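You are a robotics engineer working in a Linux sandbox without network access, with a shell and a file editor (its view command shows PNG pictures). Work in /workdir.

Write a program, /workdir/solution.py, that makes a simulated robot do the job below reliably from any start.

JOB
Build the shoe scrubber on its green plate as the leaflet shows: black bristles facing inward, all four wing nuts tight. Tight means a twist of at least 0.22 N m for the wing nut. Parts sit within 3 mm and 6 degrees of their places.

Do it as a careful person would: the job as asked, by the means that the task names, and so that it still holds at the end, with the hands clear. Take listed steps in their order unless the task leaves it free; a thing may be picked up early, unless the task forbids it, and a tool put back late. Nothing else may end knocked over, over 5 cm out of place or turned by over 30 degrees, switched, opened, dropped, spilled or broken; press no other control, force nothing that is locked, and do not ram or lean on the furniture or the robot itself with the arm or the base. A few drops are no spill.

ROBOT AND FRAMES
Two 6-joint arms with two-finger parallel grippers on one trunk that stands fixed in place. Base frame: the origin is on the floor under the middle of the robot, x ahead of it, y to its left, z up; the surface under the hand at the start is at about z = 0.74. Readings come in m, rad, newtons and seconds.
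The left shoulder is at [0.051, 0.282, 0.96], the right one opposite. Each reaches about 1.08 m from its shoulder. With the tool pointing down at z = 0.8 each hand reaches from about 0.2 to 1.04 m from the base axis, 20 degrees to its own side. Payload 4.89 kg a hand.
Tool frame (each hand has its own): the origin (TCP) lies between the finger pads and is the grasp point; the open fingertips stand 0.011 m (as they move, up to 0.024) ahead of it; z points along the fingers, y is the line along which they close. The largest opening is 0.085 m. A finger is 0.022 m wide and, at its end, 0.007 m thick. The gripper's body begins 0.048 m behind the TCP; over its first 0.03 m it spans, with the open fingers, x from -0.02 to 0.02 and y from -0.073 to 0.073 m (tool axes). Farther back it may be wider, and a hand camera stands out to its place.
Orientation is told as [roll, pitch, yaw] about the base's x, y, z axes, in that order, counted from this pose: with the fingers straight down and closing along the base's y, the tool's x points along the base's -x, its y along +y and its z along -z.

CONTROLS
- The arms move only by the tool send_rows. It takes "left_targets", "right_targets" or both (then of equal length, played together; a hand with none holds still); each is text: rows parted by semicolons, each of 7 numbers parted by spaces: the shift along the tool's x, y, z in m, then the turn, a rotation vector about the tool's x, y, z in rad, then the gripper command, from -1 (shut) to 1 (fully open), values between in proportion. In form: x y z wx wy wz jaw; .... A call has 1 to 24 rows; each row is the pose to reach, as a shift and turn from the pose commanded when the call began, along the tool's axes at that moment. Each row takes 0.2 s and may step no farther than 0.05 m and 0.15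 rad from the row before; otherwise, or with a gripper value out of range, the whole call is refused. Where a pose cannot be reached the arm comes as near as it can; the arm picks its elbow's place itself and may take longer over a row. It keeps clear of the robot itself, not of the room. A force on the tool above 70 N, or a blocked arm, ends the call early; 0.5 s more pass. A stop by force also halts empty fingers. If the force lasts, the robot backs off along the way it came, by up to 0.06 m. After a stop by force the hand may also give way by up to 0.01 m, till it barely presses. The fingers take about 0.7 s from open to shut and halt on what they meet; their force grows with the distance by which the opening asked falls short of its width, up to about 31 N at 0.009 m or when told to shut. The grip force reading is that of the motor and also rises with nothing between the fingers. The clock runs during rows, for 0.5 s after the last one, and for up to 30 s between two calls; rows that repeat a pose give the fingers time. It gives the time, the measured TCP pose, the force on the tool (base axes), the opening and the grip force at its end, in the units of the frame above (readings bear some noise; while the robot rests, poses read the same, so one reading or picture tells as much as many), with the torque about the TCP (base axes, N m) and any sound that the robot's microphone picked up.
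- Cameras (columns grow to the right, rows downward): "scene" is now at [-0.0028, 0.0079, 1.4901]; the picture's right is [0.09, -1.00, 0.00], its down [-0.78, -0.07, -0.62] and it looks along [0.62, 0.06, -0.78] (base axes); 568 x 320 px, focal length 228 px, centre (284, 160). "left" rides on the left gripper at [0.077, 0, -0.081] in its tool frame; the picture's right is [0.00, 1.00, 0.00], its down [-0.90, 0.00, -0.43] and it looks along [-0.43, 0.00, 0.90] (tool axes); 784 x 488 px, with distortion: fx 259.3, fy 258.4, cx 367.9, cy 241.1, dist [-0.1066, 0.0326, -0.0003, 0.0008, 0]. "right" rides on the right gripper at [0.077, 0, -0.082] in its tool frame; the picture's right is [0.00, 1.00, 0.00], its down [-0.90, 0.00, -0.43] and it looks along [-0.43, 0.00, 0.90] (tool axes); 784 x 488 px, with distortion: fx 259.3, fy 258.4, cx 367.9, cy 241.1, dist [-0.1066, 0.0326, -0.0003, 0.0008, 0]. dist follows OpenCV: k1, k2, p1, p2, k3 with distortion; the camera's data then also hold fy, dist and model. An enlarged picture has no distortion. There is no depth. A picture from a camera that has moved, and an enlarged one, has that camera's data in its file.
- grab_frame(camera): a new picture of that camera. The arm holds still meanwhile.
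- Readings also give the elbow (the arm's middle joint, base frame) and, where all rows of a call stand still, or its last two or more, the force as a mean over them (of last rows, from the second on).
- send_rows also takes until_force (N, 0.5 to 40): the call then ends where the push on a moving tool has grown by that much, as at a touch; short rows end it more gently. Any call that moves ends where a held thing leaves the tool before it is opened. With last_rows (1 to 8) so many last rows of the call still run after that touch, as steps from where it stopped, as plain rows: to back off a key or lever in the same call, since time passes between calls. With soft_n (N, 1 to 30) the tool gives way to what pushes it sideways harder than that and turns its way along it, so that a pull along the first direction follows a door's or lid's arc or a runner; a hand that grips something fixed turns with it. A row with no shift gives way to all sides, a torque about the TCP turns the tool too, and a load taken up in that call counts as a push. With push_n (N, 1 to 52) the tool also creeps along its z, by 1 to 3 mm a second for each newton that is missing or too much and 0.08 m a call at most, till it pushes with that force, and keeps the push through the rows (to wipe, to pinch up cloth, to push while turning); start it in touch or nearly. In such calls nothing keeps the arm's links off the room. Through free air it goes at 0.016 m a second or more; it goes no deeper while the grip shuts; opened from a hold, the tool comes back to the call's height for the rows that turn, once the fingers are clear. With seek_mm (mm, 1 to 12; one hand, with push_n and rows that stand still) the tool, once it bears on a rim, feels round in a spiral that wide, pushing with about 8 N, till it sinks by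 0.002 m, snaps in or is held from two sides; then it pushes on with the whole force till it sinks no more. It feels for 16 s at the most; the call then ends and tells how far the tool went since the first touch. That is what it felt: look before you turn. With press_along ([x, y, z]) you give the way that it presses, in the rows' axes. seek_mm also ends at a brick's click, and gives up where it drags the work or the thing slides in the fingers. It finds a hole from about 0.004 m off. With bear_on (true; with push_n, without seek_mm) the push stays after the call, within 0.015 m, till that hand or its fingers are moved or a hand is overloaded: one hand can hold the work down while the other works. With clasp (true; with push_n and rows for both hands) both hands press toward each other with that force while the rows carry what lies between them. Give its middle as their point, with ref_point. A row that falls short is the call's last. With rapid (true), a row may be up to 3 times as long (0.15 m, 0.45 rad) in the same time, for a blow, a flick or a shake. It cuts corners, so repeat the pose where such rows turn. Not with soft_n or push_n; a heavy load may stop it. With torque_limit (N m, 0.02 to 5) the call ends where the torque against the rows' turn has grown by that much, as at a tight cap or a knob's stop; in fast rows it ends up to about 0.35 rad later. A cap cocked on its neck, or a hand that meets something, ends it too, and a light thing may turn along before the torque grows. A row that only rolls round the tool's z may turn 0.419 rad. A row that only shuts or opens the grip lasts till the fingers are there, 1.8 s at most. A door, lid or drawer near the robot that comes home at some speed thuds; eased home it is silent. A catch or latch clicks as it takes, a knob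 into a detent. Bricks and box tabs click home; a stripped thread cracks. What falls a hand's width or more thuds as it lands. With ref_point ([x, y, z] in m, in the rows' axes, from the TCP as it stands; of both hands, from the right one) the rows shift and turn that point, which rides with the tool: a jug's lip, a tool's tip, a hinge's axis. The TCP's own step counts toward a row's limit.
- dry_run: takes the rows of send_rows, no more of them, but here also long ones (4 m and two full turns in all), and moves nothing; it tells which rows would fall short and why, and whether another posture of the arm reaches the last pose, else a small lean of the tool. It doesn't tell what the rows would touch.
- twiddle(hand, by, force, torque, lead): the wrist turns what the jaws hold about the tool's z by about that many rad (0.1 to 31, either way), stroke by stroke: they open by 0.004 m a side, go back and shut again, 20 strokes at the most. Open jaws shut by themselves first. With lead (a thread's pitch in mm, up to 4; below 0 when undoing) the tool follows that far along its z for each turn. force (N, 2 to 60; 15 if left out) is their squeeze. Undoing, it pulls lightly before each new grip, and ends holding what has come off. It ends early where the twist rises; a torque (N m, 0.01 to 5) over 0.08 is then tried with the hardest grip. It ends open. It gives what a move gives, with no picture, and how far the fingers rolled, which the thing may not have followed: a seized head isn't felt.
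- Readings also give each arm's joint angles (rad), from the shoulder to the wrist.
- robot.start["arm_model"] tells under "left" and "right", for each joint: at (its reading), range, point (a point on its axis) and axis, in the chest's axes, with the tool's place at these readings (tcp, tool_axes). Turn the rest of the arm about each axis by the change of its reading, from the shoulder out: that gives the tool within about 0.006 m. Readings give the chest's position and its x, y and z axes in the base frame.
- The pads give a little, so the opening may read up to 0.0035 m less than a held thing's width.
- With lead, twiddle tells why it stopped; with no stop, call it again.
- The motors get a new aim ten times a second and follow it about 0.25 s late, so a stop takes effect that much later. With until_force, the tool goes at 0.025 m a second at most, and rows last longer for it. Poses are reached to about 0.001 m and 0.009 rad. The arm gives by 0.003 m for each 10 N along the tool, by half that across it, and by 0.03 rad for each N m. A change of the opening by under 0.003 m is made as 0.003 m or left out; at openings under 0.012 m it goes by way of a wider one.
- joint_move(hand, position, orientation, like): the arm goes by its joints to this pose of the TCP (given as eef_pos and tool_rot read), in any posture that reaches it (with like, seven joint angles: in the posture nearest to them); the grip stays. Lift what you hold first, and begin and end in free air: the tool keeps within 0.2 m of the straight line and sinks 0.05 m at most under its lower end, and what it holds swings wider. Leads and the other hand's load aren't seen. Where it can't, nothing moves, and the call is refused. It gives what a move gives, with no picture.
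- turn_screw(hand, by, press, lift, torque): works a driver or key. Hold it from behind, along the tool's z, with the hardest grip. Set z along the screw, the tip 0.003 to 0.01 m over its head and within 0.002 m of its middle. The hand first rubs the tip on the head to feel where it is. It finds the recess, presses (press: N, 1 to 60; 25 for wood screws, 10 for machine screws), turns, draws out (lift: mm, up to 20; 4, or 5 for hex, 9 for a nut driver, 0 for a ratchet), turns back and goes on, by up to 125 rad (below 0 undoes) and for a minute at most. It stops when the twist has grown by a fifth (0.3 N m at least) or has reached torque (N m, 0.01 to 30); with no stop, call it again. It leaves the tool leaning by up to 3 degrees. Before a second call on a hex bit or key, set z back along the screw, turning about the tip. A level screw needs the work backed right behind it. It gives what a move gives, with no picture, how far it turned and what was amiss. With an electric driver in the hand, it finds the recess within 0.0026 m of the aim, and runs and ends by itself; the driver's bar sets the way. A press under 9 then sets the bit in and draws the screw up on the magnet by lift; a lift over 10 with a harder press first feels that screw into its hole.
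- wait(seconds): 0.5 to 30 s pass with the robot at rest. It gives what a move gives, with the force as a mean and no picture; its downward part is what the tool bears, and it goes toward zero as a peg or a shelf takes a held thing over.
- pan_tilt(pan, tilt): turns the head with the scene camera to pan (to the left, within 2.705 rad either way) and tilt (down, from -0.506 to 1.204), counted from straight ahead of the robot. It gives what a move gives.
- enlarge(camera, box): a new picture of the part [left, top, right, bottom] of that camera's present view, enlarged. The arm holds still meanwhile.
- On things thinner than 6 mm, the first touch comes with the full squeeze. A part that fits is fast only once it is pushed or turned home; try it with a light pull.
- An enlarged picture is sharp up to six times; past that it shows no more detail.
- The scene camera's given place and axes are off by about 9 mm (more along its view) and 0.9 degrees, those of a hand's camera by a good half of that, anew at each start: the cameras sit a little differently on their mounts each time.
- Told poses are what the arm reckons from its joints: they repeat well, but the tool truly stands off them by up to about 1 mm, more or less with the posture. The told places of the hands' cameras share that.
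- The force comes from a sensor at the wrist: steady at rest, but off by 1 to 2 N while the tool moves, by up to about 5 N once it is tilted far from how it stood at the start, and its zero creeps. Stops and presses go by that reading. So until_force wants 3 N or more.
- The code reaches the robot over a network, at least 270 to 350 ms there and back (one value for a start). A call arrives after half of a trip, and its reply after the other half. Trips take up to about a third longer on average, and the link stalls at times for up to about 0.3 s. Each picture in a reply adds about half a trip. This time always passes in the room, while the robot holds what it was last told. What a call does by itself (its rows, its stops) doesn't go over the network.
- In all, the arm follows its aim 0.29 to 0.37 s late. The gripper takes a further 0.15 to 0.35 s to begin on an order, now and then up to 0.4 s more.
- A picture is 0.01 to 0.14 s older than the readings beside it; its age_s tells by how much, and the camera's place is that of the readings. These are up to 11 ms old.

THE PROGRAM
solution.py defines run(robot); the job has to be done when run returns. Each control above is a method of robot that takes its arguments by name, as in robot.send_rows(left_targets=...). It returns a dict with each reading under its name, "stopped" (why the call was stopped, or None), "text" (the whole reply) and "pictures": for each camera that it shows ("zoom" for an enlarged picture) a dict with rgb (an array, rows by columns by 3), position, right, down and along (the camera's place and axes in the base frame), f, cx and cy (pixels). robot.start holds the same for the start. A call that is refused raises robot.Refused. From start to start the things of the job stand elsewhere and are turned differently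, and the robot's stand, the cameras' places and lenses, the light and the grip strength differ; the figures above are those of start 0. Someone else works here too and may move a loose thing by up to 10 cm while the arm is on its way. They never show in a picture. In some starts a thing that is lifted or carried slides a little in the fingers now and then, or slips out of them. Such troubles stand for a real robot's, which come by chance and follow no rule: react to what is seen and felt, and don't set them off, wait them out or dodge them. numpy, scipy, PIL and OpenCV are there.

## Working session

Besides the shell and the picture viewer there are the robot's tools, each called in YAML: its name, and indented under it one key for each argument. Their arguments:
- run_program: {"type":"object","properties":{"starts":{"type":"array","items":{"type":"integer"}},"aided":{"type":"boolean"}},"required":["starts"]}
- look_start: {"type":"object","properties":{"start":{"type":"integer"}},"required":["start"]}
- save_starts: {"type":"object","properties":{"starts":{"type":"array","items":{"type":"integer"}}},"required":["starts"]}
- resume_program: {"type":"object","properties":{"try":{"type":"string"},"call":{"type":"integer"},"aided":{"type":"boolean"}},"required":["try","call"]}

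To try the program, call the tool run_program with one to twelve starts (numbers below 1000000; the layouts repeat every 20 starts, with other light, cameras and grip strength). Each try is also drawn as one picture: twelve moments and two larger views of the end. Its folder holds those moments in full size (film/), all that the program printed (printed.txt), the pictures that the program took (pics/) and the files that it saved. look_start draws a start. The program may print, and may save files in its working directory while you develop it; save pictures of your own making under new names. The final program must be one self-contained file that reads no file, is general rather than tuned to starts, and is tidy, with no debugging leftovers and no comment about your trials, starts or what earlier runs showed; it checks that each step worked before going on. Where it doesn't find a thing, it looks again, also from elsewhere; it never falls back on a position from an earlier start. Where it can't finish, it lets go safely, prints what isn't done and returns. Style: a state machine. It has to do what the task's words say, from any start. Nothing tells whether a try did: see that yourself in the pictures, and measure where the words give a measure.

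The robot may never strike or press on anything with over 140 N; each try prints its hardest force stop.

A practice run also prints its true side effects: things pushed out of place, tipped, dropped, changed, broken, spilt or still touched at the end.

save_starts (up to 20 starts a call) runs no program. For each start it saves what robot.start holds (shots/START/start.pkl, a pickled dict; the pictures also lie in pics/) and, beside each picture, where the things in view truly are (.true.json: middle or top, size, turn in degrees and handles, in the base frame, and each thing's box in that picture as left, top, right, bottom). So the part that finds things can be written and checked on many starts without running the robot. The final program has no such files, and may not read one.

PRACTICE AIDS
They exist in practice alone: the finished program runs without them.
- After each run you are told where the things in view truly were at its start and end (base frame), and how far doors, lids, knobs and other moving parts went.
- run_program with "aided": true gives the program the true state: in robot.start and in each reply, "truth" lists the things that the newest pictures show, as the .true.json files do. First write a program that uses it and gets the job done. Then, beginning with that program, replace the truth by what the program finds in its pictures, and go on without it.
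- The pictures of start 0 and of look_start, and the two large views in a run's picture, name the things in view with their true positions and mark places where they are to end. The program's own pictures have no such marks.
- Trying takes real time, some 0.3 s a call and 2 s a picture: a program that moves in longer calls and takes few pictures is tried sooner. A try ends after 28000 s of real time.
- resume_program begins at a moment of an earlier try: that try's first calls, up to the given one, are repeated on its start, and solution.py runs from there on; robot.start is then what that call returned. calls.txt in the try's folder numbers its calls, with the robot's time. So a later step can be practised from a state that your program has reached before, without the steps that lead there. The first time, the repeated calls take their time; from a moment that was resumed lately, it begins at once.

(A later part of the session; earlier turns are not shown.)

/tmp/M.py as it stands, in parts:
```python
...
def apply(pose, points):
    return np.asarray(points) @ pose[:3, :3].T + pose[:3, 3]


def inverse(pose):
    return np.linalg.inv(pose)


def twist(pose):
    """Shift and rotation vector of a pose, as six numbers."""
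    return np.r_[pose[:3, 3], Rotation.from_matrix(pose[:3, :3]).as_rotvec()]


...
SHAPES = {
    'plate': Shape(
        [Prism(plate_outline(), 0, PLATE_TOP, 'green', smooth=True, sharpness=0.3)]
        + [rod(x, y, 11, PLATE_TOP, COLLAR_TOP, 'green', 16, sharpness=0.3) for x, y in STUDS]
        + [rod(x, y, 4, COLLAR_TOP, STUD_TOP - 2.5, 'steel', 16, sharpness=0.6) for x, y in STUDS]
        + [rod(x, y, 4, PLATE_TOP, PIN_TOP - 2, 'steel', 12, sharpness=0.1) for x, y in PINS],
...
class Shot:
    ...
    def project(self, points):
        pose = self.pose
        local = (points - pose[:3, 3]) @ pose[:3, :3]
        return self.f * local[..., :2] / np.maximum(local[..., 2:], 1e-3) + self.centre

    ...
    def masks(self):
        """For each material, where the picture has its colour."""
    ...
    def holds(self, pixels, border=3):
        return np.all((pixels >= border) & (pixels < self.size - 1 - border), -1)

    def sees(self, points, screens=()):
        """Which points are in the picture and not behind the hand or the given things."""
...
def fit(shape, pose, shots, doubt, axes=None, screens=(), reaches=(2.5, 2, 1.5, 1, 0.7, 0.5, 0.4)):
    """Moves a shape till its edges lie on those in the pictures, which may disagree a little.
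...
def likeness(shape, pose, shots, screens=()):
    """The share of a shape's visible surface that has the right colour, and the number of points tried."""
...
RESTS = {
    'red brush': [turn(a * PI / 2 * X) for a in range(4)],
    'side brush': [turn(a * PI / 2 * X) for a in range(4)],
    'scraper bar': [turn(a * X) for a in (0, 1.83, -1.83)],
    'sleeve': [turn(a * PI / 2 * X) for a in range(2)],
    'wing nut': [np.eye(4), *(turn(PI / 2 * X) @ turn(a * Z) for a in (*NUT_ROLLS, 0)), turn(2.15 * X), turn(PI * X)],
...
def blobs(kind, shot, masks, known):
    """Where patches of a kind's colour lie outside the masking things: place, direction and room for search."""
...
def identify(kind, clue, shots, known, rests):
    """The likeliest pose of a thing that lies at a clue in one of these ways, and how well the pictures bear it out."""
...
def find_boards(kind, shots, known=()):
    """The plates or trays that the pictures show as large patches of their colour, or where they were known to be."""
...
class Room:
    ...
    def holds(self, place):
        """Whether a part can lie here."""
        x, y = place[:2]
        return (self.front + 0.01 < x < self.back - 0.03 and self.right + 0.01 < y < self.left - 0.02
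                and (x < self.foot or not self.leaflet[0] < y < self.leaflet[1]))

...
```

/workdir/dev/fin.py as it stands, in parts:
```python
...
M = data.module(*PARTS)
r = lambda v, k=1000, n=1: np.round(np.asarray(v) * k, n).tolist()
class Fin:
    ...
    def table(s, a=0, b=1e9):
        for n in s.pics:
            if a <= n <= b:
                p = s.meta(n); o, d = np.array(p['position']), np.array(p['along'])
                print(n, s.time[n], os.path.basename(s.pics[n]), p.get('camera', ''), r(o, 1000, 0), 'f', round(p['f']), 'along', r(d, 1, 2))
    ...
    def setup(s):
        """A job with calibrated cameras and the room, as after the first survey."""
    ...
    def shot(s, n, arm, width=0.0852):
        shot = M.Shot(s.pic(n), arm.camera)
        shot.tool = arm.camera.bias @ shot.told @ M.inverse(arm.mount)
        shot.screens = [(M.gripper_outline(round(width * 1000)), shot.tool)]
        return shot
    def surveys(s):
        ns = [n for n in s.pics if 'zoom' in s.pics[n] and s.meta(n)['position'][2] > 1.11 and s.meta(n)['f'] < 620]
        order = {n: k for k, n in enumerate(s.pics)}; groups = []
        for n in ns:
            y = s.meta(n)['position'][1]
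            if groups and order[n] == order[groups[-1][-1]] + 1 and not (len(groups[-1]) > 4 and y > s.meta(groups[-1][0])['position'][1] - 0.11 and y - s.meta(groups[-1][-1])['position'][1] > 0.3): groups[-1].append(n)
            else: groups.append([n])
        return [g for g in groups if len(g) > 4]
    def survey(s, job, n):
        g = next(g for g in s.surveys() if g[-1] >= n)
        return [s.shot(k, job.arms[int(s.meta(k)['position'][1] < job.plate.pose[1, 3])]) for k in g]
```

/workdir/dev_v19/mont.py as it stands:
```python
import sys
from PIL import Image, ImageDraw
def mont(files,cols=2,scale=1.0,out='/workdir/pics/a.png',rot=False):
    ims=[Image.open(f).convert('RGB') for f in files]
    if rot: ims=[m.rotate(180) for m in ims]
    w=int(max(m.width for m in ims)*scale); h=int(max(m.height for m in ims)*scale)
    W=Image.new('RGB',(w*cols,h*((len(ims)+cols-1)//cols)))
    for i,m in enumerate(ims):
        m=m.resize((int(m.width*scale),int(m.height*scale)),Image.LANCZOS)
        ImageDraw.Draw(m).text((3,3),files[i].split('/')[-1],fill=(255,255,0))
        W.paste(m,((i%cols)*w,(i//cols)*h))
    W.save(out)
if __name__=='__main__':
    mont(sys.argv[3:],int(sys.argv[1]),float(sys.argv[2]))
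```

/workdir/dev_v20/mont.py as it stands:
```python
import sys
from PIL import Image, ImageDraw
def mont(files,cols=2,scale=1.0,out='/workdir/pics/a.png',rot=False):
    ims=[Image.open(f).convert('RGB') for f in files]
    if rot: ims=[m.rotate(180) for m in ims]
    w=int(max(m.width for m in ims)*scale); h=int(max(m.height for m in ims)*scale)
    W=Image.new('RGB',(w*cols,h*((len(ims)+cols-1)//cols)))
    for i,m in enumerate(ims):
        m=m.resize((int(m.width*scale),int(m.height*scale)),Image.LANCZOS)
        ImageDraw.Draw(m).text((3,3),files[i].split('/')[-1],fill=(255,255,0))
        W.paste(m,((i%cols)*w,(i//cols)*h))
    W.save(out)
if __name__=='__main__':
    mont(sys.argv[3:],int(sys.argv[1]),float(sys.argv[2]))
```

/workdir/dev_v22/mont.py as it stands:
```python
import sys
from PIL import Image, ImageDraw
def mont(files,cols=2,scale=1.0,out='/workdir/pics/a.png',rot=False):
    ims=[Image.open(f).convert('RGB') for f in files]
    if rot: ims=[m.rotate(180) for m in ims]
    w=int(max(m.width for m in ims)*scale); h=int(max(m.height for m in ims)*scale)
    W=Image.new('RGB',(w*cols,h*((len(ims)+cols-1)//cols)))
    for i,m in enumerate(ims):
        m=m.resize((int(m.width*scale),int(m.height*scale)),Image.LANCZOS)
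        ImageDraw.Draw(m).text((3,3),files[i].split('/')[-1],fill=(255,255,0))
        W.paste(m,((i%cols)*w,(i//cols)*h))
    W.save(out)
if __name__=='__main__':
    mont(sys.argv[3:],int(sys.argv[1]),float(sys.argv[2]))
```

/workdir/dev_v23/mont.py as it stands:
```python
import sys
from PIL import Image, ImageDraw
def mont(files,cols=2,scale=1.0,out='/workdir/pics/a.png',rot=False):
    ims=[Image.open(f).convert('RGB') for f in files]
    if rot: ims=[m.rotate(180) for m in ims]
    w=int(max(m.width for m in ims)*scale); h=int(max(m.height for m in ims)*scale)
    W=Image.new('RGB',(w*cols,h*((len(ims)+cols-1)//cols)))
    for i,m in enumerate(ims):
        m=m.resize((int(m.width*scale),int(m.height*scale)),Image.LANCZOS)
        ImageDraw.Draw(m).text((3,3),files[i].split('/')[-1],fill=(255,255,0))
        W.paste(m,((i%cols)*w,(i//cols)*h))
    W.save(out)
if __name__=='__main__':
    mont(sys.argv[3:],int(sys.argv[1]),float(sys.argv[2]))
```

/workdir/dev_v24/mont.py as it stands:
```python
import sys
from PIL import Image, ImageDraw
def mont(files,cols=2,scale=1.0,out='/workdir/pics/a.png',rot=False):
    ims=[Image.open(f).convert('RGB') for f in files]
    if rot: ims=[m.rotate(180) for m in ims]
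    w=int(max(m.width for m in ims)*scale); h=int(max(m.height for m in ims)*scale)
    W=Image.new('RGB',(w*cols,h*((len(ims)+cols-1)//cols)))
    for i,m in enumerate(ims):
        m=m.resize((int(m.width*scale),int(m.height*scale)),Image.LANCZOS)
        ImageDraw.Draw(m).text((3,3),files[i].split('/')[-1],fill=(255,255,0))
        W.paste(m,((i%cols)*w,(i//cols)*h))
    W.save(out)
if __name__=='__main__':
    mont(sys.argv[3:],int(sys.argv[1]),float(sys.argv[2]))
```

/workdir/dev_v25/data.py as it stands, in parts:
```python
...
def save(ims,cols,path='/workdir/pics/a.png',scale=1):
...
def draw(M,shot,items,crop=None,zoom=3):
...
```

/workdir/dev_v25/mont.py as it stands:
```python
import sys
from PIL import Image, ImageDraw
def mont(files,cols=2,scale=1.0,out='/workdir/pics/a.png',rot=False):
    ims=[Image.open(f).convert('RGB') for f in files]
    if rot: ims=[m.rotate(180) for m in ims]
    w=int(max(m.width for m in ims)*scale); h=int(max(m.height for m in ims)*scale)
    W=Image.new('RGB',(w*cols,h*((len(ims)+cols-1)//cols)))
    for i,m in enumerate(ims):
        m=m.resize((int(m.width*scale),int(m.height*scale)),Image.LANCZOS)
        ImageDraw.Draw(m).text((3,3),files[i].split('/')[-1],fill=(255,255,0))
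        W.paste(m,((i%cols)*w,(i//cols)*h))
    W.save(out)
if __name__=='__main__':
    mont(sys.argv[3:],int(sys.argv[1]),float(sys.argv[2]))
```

```bash
cd /workdir; P=runs/031_start128/pics; Q=runs/031_start129/pics; python dev/mont.py 4 0.5 $P/468_zoom.png $P/475_zoom.png $P/477_zoom.png $P/497_zoom.png $P/511_zoom.png $P/523_zoom.png $P/566_zoom.png $P/574_zoom.png $P/601_zoom.png $P/605_zoom.png $P/610_zoom.png $P/589_zoom.png $Q/769_zoom.png $Q/771_zoom.png $Q/816_zoom.png $Q/819_zoom.png $Q/823_zoom.png $Q/830_zoom.png $Q/838_zoom.png $Q/841_zoom.png; sed -n 711,736p runs/031_start129/calls.txt | tr '\n' ';'
```

```text
711 1756.7 s enlarge;712 1758.0 s send_rows;713 1761.2 s send_rows;714 1768.6 s send_rows;715 1770.8 s send_rows;716 1772.3 s send_rows;717 1773.7 s send_rows;718 1775.1 s send_rows;719 1776.6 s send_rows;720 1778.1 s send_rows;721 1779.5 s send_rows;722 1780.8 s send_rows;723 1782.3 s send_rows;724 1783.7 s send_rows;725 1785.1 s send_rows;726 1787.2 s send_rows;727 1789.8 s send_rows;728 1791.8 s send_rows;729 1793.4 s send_rows;730 1795.0 s send_rows;731 1797.4 s send_rows;732 1798.7 s send_rows;733 1800.3 s send_rows;734 1801.4 s send_rows;735 1805.2 s send_rows;736 1807.2 s send_rows;
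```

View /workdir/pics/a.png

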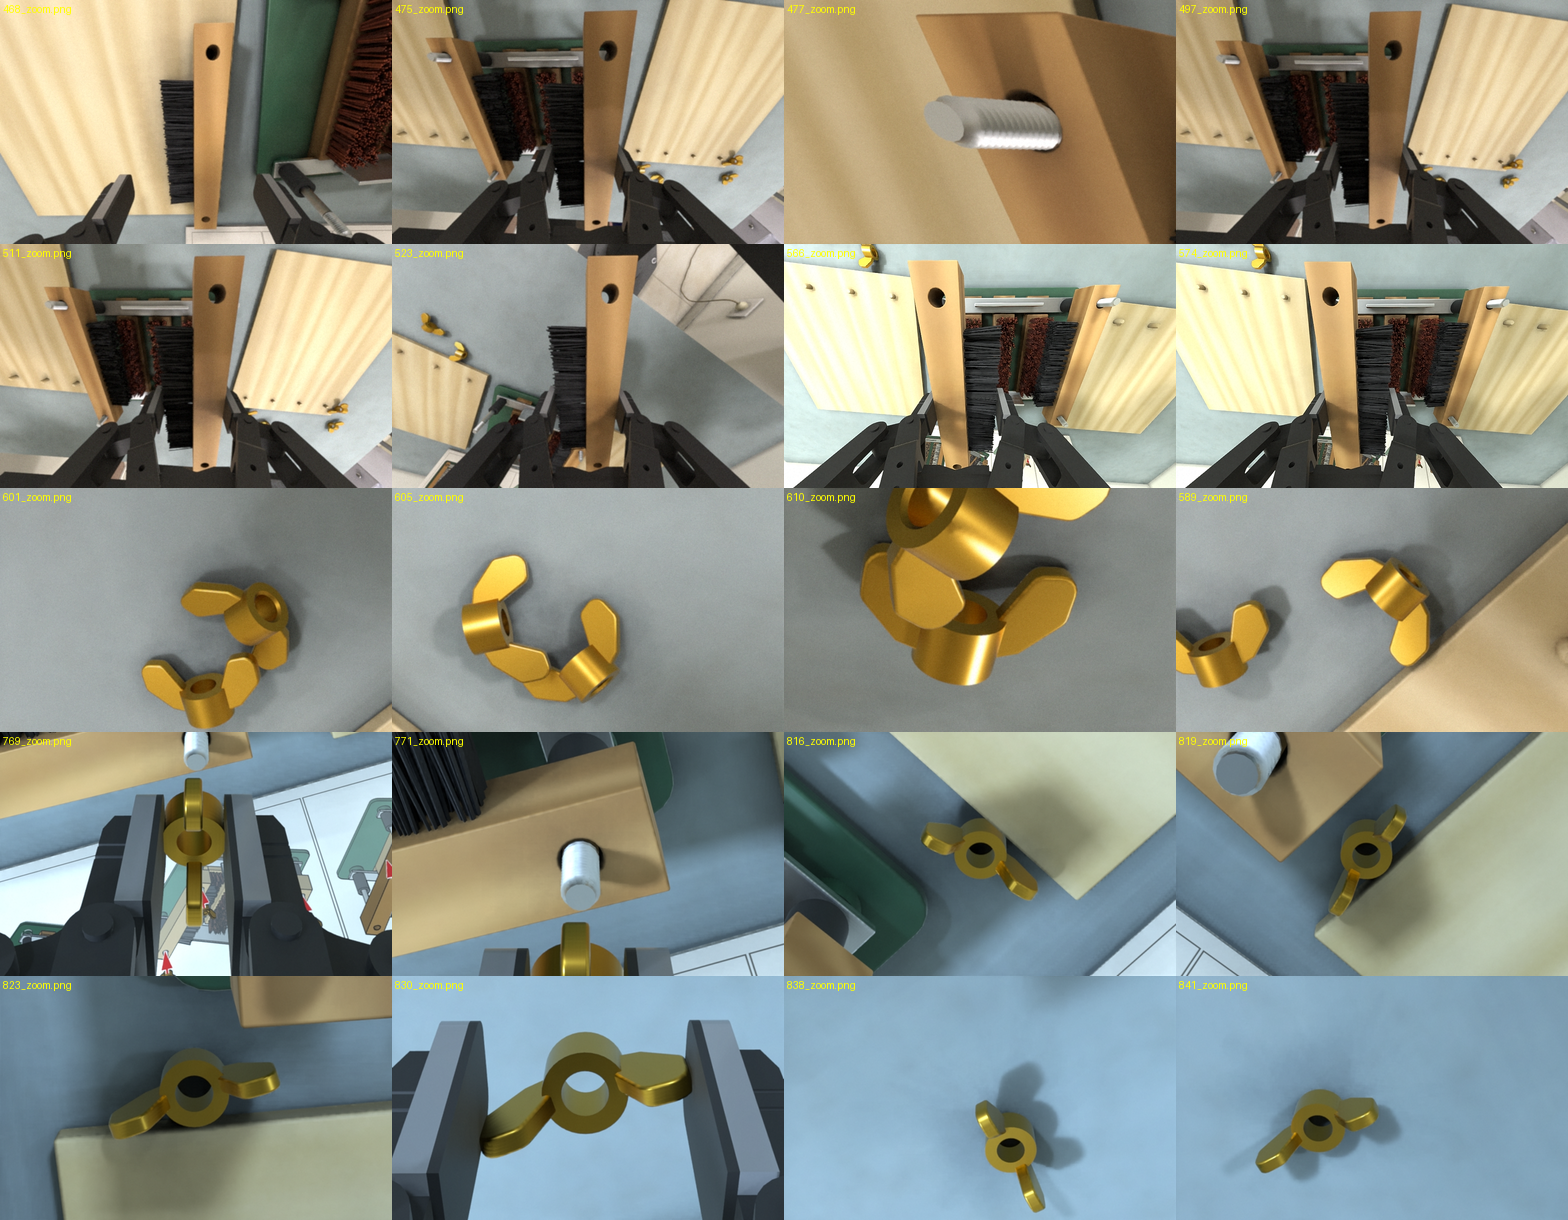

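```bash
cd /workdir/dev; cat > t52.py <<'E'
from fin import *
F=Fin('031_start132'); job=F.setup()
for a in job.arms: print(r(M.twist(a.camera.fix)), r(a.camera.bias[:3,3]), r(a.misfit,1000,2), a.camera.table_colour)
G=F.surveys(); print([g[0] for g in G],[len(g) for g in G])
ims=[]
for g in G[-3:]:
    shots=F.survey(job,g[0])
    known=[job.plate,*M.find_boards('tray',shots)]
    p=np.array([.338,-.057,.747])
    for sh in shots:
        if sh.sees(p[None])[0]:
            px=sh.project(p).astype(int); c=np.s_[max(px[1]-35,0):px[1]+35,max(px[0]-35,0):px[0]+35]
            ims+= [cv2.resize(sh.rgb[c],None,fx=3,fy=3), cv2.resize(sh.masks['brass'][c]*255,None,fx=3,fy=3,interpolation=0)]
            cl=[c for c in M.blobs('wing nut',sh,known,known) if np.linalg.norm(c[0]-p)<0.04]
            print(g[0],px,'clues',[(r(c[0]),r(c[2])) for c in cl], [job.bench.room.holds(c[0]) for c in cl])
            for c in cl:
                pose,q=M.identify('wing nut',c,shots,known,M.RESTS['wing nut'])
                if pose is not None: print('   q',q, r(M.apply(pose,M.SHAPES['wing nut'].middle)), M.fit(M.SHAPES['wing nut'],pose,shots,(0.004,)*3+(0.1,)*3)[1], M.likeness(M.SHAPES['wing nut'],pose,shots))
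print(vars(job.bench.room))
data.save(ims,6)
F=Fin('030_start120'); job=F.setup()
for a in job.arms: print(r(M.twist(a.camera.fix)), r(a.camera.bias[:3,3]), r(a.misfit,1000,2), a.camera.table_colour)
ims=[]
seats=job.steps[4]
for n in (368,370,395,397):
    arm=job.arms[1]
    sh=F.shot(n,arm)
    seat=max(seats,key=lambda s:(job.plate.pose@s.pose)[1,3]); pose=job.plate.pose@seat.pose
    S=M.SHAPES['side brush']
    p,share=M.fit(S,pose,[sh],(0.002, 0.002, 0.002, 0.03, 0.03, 0.1))
    print(n,share,M.likeness(S,p,[sh]),r(M.twist(M.inverse(pose)@p)))
    ims+=[data.draw(M,sh,[(S,p)],zoom=1), np.dstack([sh.masks['wood']*255,sh.masks['black']*255,sh.masks['board']*255])]
data.save(ims,4,'/workdir/pics/b.png',0.5)
E
python t52.py
```

```text
[-5.3, -5.2, 10.9, 2.2, 2.4, -5.1] [0.0, 0.0, -1.1] 0.24 [133.23828 139.30371 139.31445]
[-1.0, -2.1, -2.9, -0.5, -0.1, -1.2] [2.5, -0.7, 1.1] 0.21 [133.35938 144.35742 145.2334 ]
[41, 178, 617, 775, 799] [8, 8, 8, 8, 8]
799 [36 24] clues [([339.7, -59.6, 750.7], [29.7, 18.2])] [np.True_]
   q 0.825015944703459 [338.6, -56.7, 752.0] 0.9336889593686711 (np.float64(0.8878048780487805), 205)
799 [412  23] clues [([338.9, -56.9, 750.7], [28.4, 13.4])] [np.True_]
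   q 0.8184180513916565 [338.7, -56.7, 752.1] 0.9337287183089091 (np.float64(0.8829268292682927), 205)
{'right': np.float64(-0.5539999999999998), 'left': np.float64(0.6820000000000013), 'front': np.float64(0.2620000000000001), 'back': np.float64(1.114000000000001), 'foot': np.float64(0.8780000000000007), 'leaflet': (np.float64(-0.15399999999999947), np.float64(0.2900000000000009))}
[0.8, -2.6, -3.6, -1.9, 1.3, -7.2] [0.0, 0.0, -1.2] 0.21 [142.      156.95312 163.53906]
[-2.3, -2.4, 1.6, -8.2, -3.5, -4.9] [-3.1, 0.6, -0.1] 0.31 [117.59375  123.36035  126.558105]
368 0.7048551686371568 (np.float64(0.9454545454545454), 220) [-1.3, -0.3, -0.3, -20.9, 6.7, -6.9]
370 0.2816949349838976 (np.float64(0.8), 220) [0.4, -0.1, -0.5, 7.1, -7.9, -8.4]
395 0.3336312208657056 (np.float64(0.759090909090909), 220) [0.8, 1.9, 0.6, -10.9, 4.7, 21.4]
397 0.7216022033223104 (np.float64(0.9473684210526315), 228) [-1.5, -0.4, -0.7, -22.1, 1.4, -4.6]
```

View /workdir/pics/b.png

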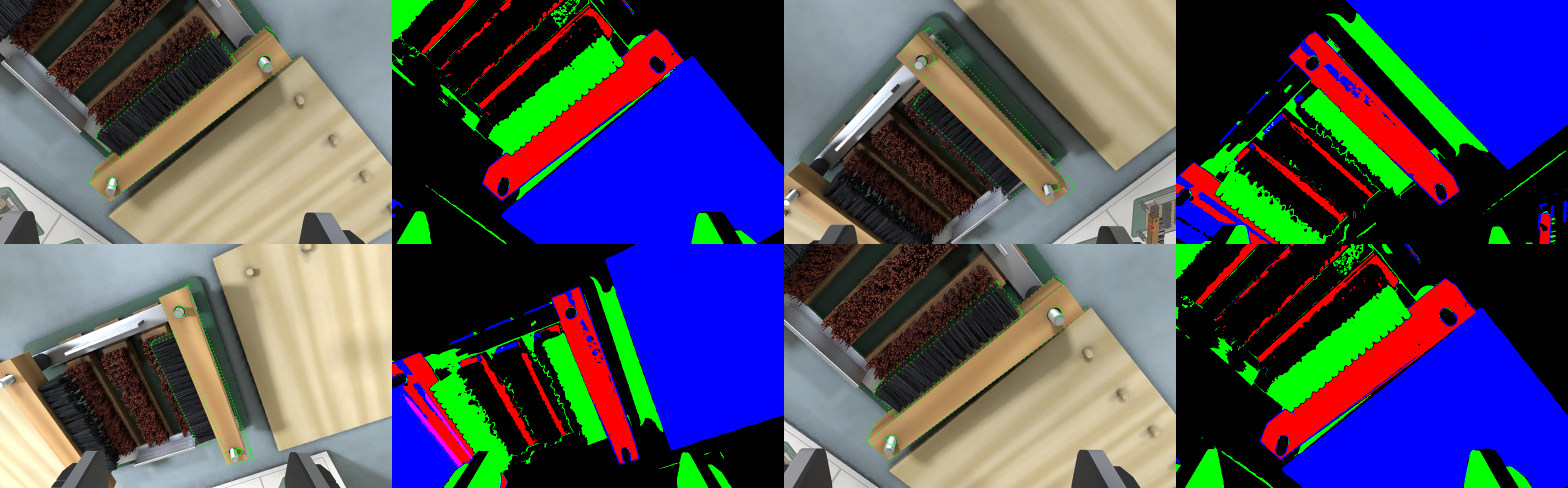

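```bash
cd /workdir/dev; grep -h "  room" ../runs/02[0-9]*/log.txt | sort -u | awk '!s[$7 $11]++' | head -30; cat > t52.py <<'E'
from fin import *
F=Fin('030_start120'); job=F.setup()
F.table(295,330)
ims=[]
seats=job.steps[4]
S=M.SHAPES['side brush']
for arm in job.arms:
  for n in (314,316,341,343,368,370,395,397):
    if n not in F.pics: continue
    sh=F.shot(n,arm)
    seat=(max if n>350 else min)(seats,key=lambda s:(job.plate.pose@s.pose)[1,3]); pose=job.plate.pose@seat.pose
    p,share=M.fit(S,pose,[sh],(0.002, 0.002, 0.002, 0.03, 0.03, 0.1))
    print(arm.name,n,share,M.likeness(S,p,[sh]),r(M.twist(M.inverse(pose)@p)))
    if arm.name=='left': ims+=[data.draw(M,sh,[(S,p)],zoom=1)]
data.save(ims,2,'/workdir/pics/b.png',1)
E
python t52.py
```

```text
  room {'right': -454.0, 'left': 762.0, 'front': 230.0, 'back': 1030.0, 'foot': 818.0, 'leaflet': [-94.0, 346.0]}
  room {'right': -454.0, 'left': 766.0, 'front': 274.0, 'back': 1094.0, 'foot': 874.0, 'leaflet': [-62.0, 378.0]}
  room {'right': -454.0, 'left': 766.0, 'front': 286.0, 'back': 1078.0, 'foot': 874.0, 'leaflet': [-62.0, 386.0]}
  room {'right': -502.0, 'left': 714.0, 'front': 226.0, 'back': 1054.0, 'foot': 818.0, 'leaflet': [-106.0, 346.0]}
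  room {'right': -502.0, 'left': 714.0, 'front': 286.0, 'back': 1078.0, 'foot': 862.0, 'leaflet': [-98.0, 346.0]}
  room {'right': -502.0, 'left': 714.0, 'front': 382.0, 'back': 1162.0, 'foot': 954.0, 'leaflet': [-178.0, 338.0]}
  room {'right': -506.0, 'left': 714.0, 'front': 382.0, 'back': 1166.0, 'foot': 958.0, 'leaflet': [-186.0, 346.0]}
  room {'right': -506.0, 'left': 718.0, 'front': 274.0, 'back': 1090.0, 'foot': 862.0, 'leaflet': [-98.0, 342.0]}
  room {'right': -506.0, 'left': 718.0, 'front': 278.0, 'back': 1094.0, 'foot': 862.0, 'leaflet': [-98.0, 342.0]}
  room {'right': -510.0, 'left': 714.0, 'front': 374.0, 'back': 1194.0, 'foot': 954.0, 'leaflet': [-186.0, 338.0]}
  room {'right': -554.0, 'left': 662.0, 'front': 238.0, 'back': 1046.0, 'foot': 810.0, 'leaflet': [-126.0, 310.0]}
  room {'right': -554.0, 'left': 662.0, 'front': 374.0, 'back': 1182.0, 'foot': 962.0, 'leaflet': [-142.0, 302.0]}
  room {'right': -554.0, 'left': 662.0, 'front': 378.0, 'back': 1178.0, 'foot': 962.0, 'leaflet': [-138.0, 302.0]}
  room {'right': -554.0, 'left': 666.0, 'front': 182.0, 'back': 970.0, 'foot': 762.0, 'leaflet': [-162.0, 290.0]}
  room {'right': -554.0, 'left': 666.0, 'front': 222.0, 'back': 1042.0, 'foot': 814.0, 'leaflet': [-126.0, 310.0]}
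  room {'right': -554.0, 'left': 666.0, 'front': 282.0, 'back': 1058.0, 'foot': 866.0, 'leaflet': [-162.0, 274.0]}
  room {'right': -554.0, 'left': 666.0, 'front': 282.0, 'back': 1078.0, 'foot': 874.0, 'leaflet': [-154.0, 294.0]}
  room {'right': -554.0, 'left': 666.0, 'front': 386.0, 'back': 1186.0, 'foot': 962.0, 'leaflet': [-142.0, 306.0]}
  room {'right': -558.0, 'left': 666.0, 'front': 338.0, 'back': 1122.0, 'foot': 914.0, 'leaflet': [-138.0, 322.0]}
  room {'right': -562.0, 'left': 662.0, 'front': 326.0, 'back': 1146.0, 'foot': 914.0, 'leaflet': [-134.0, 318.0]}
  room {'right': -602.0, 'left': 614.0, 'front': 174.0, 'back': 986.0, 'foot': 758.0, 'leaflet': [-182.0, 254.0]}
  room {'right': -602.0, 'left': 614.0, 'front': 186.0, 'back': 994.0, 'foot': 766.0, 'leaflet': [-278.0, 154.0]}
  room {'right': -602.0, 'left': 614.0, 'front': 274.0, 'back': 1102.0, 'foot': 866.0, 'leaflet': [-198.0, 246.0]}
  room {'right': -602.0, 'left': 614.0, 'front': 326.0, 'back': 1150.0, 'foot': 922.0, 'leaflet': [-214.0, 230.0]}
  room {'right': -602.0, 'left': 618.0, 'front': 170.0, 'back': 1006.0, 'foot': 758.0, 'leaflet': [-190.0, 246.0]}
  room {'right': -606.0, 'left': 614.0, 'front': 178.0, 'back': 994.0, 'foot': 762.0, 'leaflet': [-282.0, 154.0]}
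  room {'right': -606.0, 'left': 614.0, 'front': 274.0, 'back': 1094.0, 'foot': 870.0, 'leaflet': [-238.0, 206.0]}
  room {'right': -654.0, 'left': 566.0, 'front': 186.0, 'back': 986.0, 'foot': 770.0, 'leaflet': [-262.0, 174.0]}
  room {'right': -654.0, 'left': 566.0, 'front': 194.0, 'back': 970.0, 'foot': 774.0, 'leaflet': [-262.0, 174.0]}
  room {'right': -654.0, 'left': 566.0, 'front': 214.0, 'back': 974.0, 'foot': 774.0, 'leaflet': [-262.0, 174.0]}
295 682.1 339_zoom.png  [599.0, -167.0, 908.0] f 329 along [0.41, -0.12, -0.9]
301 695.0 345_zoom.png  [536.0, 64.0, 972.0] f 247 along [0.43, -0.01, -0.9]
302 695.5 346_zoom.png  [536.0, 64.0, 972.0] f 395 along [0.43, -0.01, -0.9]
303 696.1 347_zoom.png  [536.0, 64.0, 972.0] f 1391 along [0.43, -0.01, -0.9]
312 713.6 357_zoom.png  [531.0, -51.0, 1099.0] f 689 along [0.3, 0.31, -0.9]
314 718.3 359_zoom.png  [532.0, 114.0, 1100.0] f 678 along [0.3, -0.31, -0.9]
323 736.5 368_zoom.png  [340.0, 282.0, 1138.0] f 478 along [0.43, -0.0, -0.9]
325 739.9 370_zoom.png  [610.0, 283.0, 1138.0] f 482 along [0.43, -0.01, -0.9]
327 743.2 373_zoom.png  [610.0, 522.0, 1139.0] f 481 along [0.43, 0.0, -0.9]
329 746.6 375_zoom.png  [339.0, 521.0, 1138.0] f 476 along [0.43, 0.0, -0.9]
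left 314 0.1772990284870145 (np.float64(0.7318181818181818), 220) [0.5, 1.0, -0.4, 7.8, 4.6, -17.2]
left 341 0.929349793107459 (np.float64(0.9454545454545454), 220) [-0.6, -0.4, -0.3, -12.2, -2.4, -1.3]
left 343 0.9537179067304461 (np.float64(0.9318181818181818), 220) [-0.5, -0.0, 0.3, -5.4, 5.5, 0.0]
left 368 0.9379482940238528 (np.float64(0.9454545454545454), 220) [0.4, -0.4, 0.3, -17.4, -4.0, -1.3]
left 370 0.9222603858666208 (np.float64(0.9545454545454546), 220) [0.2, -0.3, 0.0, -18.4, -1.0, -3.2]
left 395 0.902814227952271 (np.float64(0.9545454545454546), 220) [0.6, -0.1, 0.7, -22.1, -1.0, -2.3]
left 397 0.9351127677049232 (np.float64(0.9388646288209607), 229) [0.2, -0.4, 0.4, -18.7, -5.5, -0.6]
right 314 0.9278081830007106 (np.float64(0.9636363636363636), 220) [-0.7, -0.5, -0.8, -11.1, -2.4, -3.6]
right 341 0.28739762018565473 (np.float64(0.7416666666666667), 240) [-1.2, -1.5, 0.0, 9.2, 3.3, -1.2]
right 343 0.811035169485702 (np.float64(0.8954545454545455), 220) [1.5, 0.2, -0.9, 0.6, 6.5, -2.3]
right 368 0.7048551686371568 (np.float64(0.9454545454545454), 220) [-1.3, -0.3, -0.3, -20.9, 6.7, -6.9]
right 370 0.2816949349838976 (np.float64(0.8), 220) [0.4, -0.1, -0.5, 7.1, -7.9, -8.4]
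right 395 0.3336312208657056 (np.float64(0.759090909090909), 220) [0.8, 1.9, 0.6, -10.9, 4.7, 21.4]
right 397 0.7216022033223104 (np.float64(0.9473684210526315), 228) [-1.5, -0.4, -0.7, -22.1, 1.4, -4.6]
```

```bash
cd /workdir; ls dev dev_v25 runs; wc -l dev/p*.py solution.py; cat build.sh; diff solution.py dev_v25/solution_final.py && echo same
```

```text
dev:
base0.py
cal1.py
cal_left.npy
cal_right.npy
data.py
dbg.py
e40.py
e41.py
fin.py
mont.py
nutstats.py
off.py
p1_shapes.py
p2_vision.py
p2b_find.py
p3_arm.py
p4_plan.py
p4b_bench.py
p5_job.py
rect.py
replay.py
stats.py
sub.py
t1.py
t10.py
t11.py
t12.py
t13.py
t14.py
t15.py
t16.py
t17.py
t18.py
t19.py
t2.py
t20.py
t21.py
t22.py
t23.py
t24.py
t25.py
t26.py
t27.py
t28.py
t3.py
t30.py
t31.py
t32.py
t33.py
t34.py
t35.py
t36.py
t37.py
t38.py
t39.py
t4.py
t40.py
t41.py
t42.py
t43.py
t44.py
t45.py
t46.py
t5.py
t50.py
t51.py
t52.py
t6.py
t7.py
t8.py
t9.py
topview.py
x_dry.py
x_grid.py
x_hole.py
x_servo.py
x_strip.py
x_survey.py
x_tight.py
x_wall.py

dev_v25:
base0.py
cal1.py
data.py
dbg.py
e40.py
e41.py
mont.py
nutstats.py
off.py
p1_shapes.py
p2_vision.py
p2b_find.py
p3_arm.py
p4_plan.py
p4b_bench.py
p5_job.py
rect.py
replay.py
solution_final.py
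stats.py
sub.py
t1.py
t10.py
t11.py
t12.py
t13.py
t14.py
t15.py
t16.py
t17.py
t18.py
t19.py
t2.py
t20.py
t21.py
t22.py
t23.py
t24.py
t25.py
t26.py
t27.py
t28.py
t3.py
t30.py
t31.py
t32.py
t33.py
t34.py
t35.py
t36.py
t37.py
t38.py
t39.py
t4.py
t40.py
t41.py
t42.py
t43.py
t44.py
t45.py
t46.py
t5.py
t6.py
t7.py
t8.py
t9.py
topview.py
x_dry.py
x_grid.py
x_hole.py
x_servo.py
x_strip.py
x_survey.py
x_tight.py
x_wall.py

runs:
001_start0
003_start0
004_start0
005_start0
006_start0
007_start0
008_start0
008_start7
009_start1
009_start10
009_start12
009_start2
009_start3
009_start4
009_start5
009_start6
009_start9
010_start6
011_start5
012_start0
013_start0
014_start0
014_start1
015_start0
015_start1
015_start12
015_start2
015_start5
015_start7
016_start2
017_start2
018_start2
019_start11
019_start13
019_start14
019_start15
019_start16
019_start17
019_start18
019_start19
019_start20
019_start21
019_start23
019_start8
020_start14
020_start19
020_start23
020_start24
020_start27
020_start28
020_start33
020_start38
020_start40
021_start18
022_start19
022_start27
022_start33
022_start40
023_start42
023_start45
023_start46
023_start47
023_start49
023_start50
023_start52
023_start58
024_start45
025_start45
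026_start60
026_start61
026_start63
026_start64
026_start67
026_start68
026_start71
026_start73
026_start74
027_start66
027_start70
027_start72
027_start75
027_start76
027_start77
027_start78
027_start79
027_start84
028_start111
028_start112
028_start113
028_start114
028_start115
028_start116
028_start117
028_start118
028_start119
029_start119
030_start120
030_start121
030_start122
030_start123
030_start124
030_start125
030_start126
030_start127
030_start139
031_start128
031_start129
031_start130
031_start131
031_start132
031_start133
031_start134
031_start135
031_start136
032_start136
   262 dev/p1_shapes.py
   376 dev/p2_vision.py
   251 dev/p2b_find.py
   213 dev/p3_arm.py
   157 dev/p4_plan.py
   182 dev/p4b_bench.py
   520 dev/p5_job.py
  1959 solution.py
  3920 total
#!/bin/bash
# build.sh [final | dev [STOP dict] [resume pickle]]
cd /workdir/dev
cat p1_shapes.py p2_vision.py p2b_find.py p3_arm.py p4_plan.py p4b_bench.py p5_job.py > ../solution.py
if [ "$1" != final ]; then
  echo "STOP = dict($2); RESUME = '$3'" >> ../solution.py; cat dbg.py >> ../solution.py
  [ -n "$4" ] && cat $4 >> ../solution.py
fi
python -m py_compile ../solution.py
same
```

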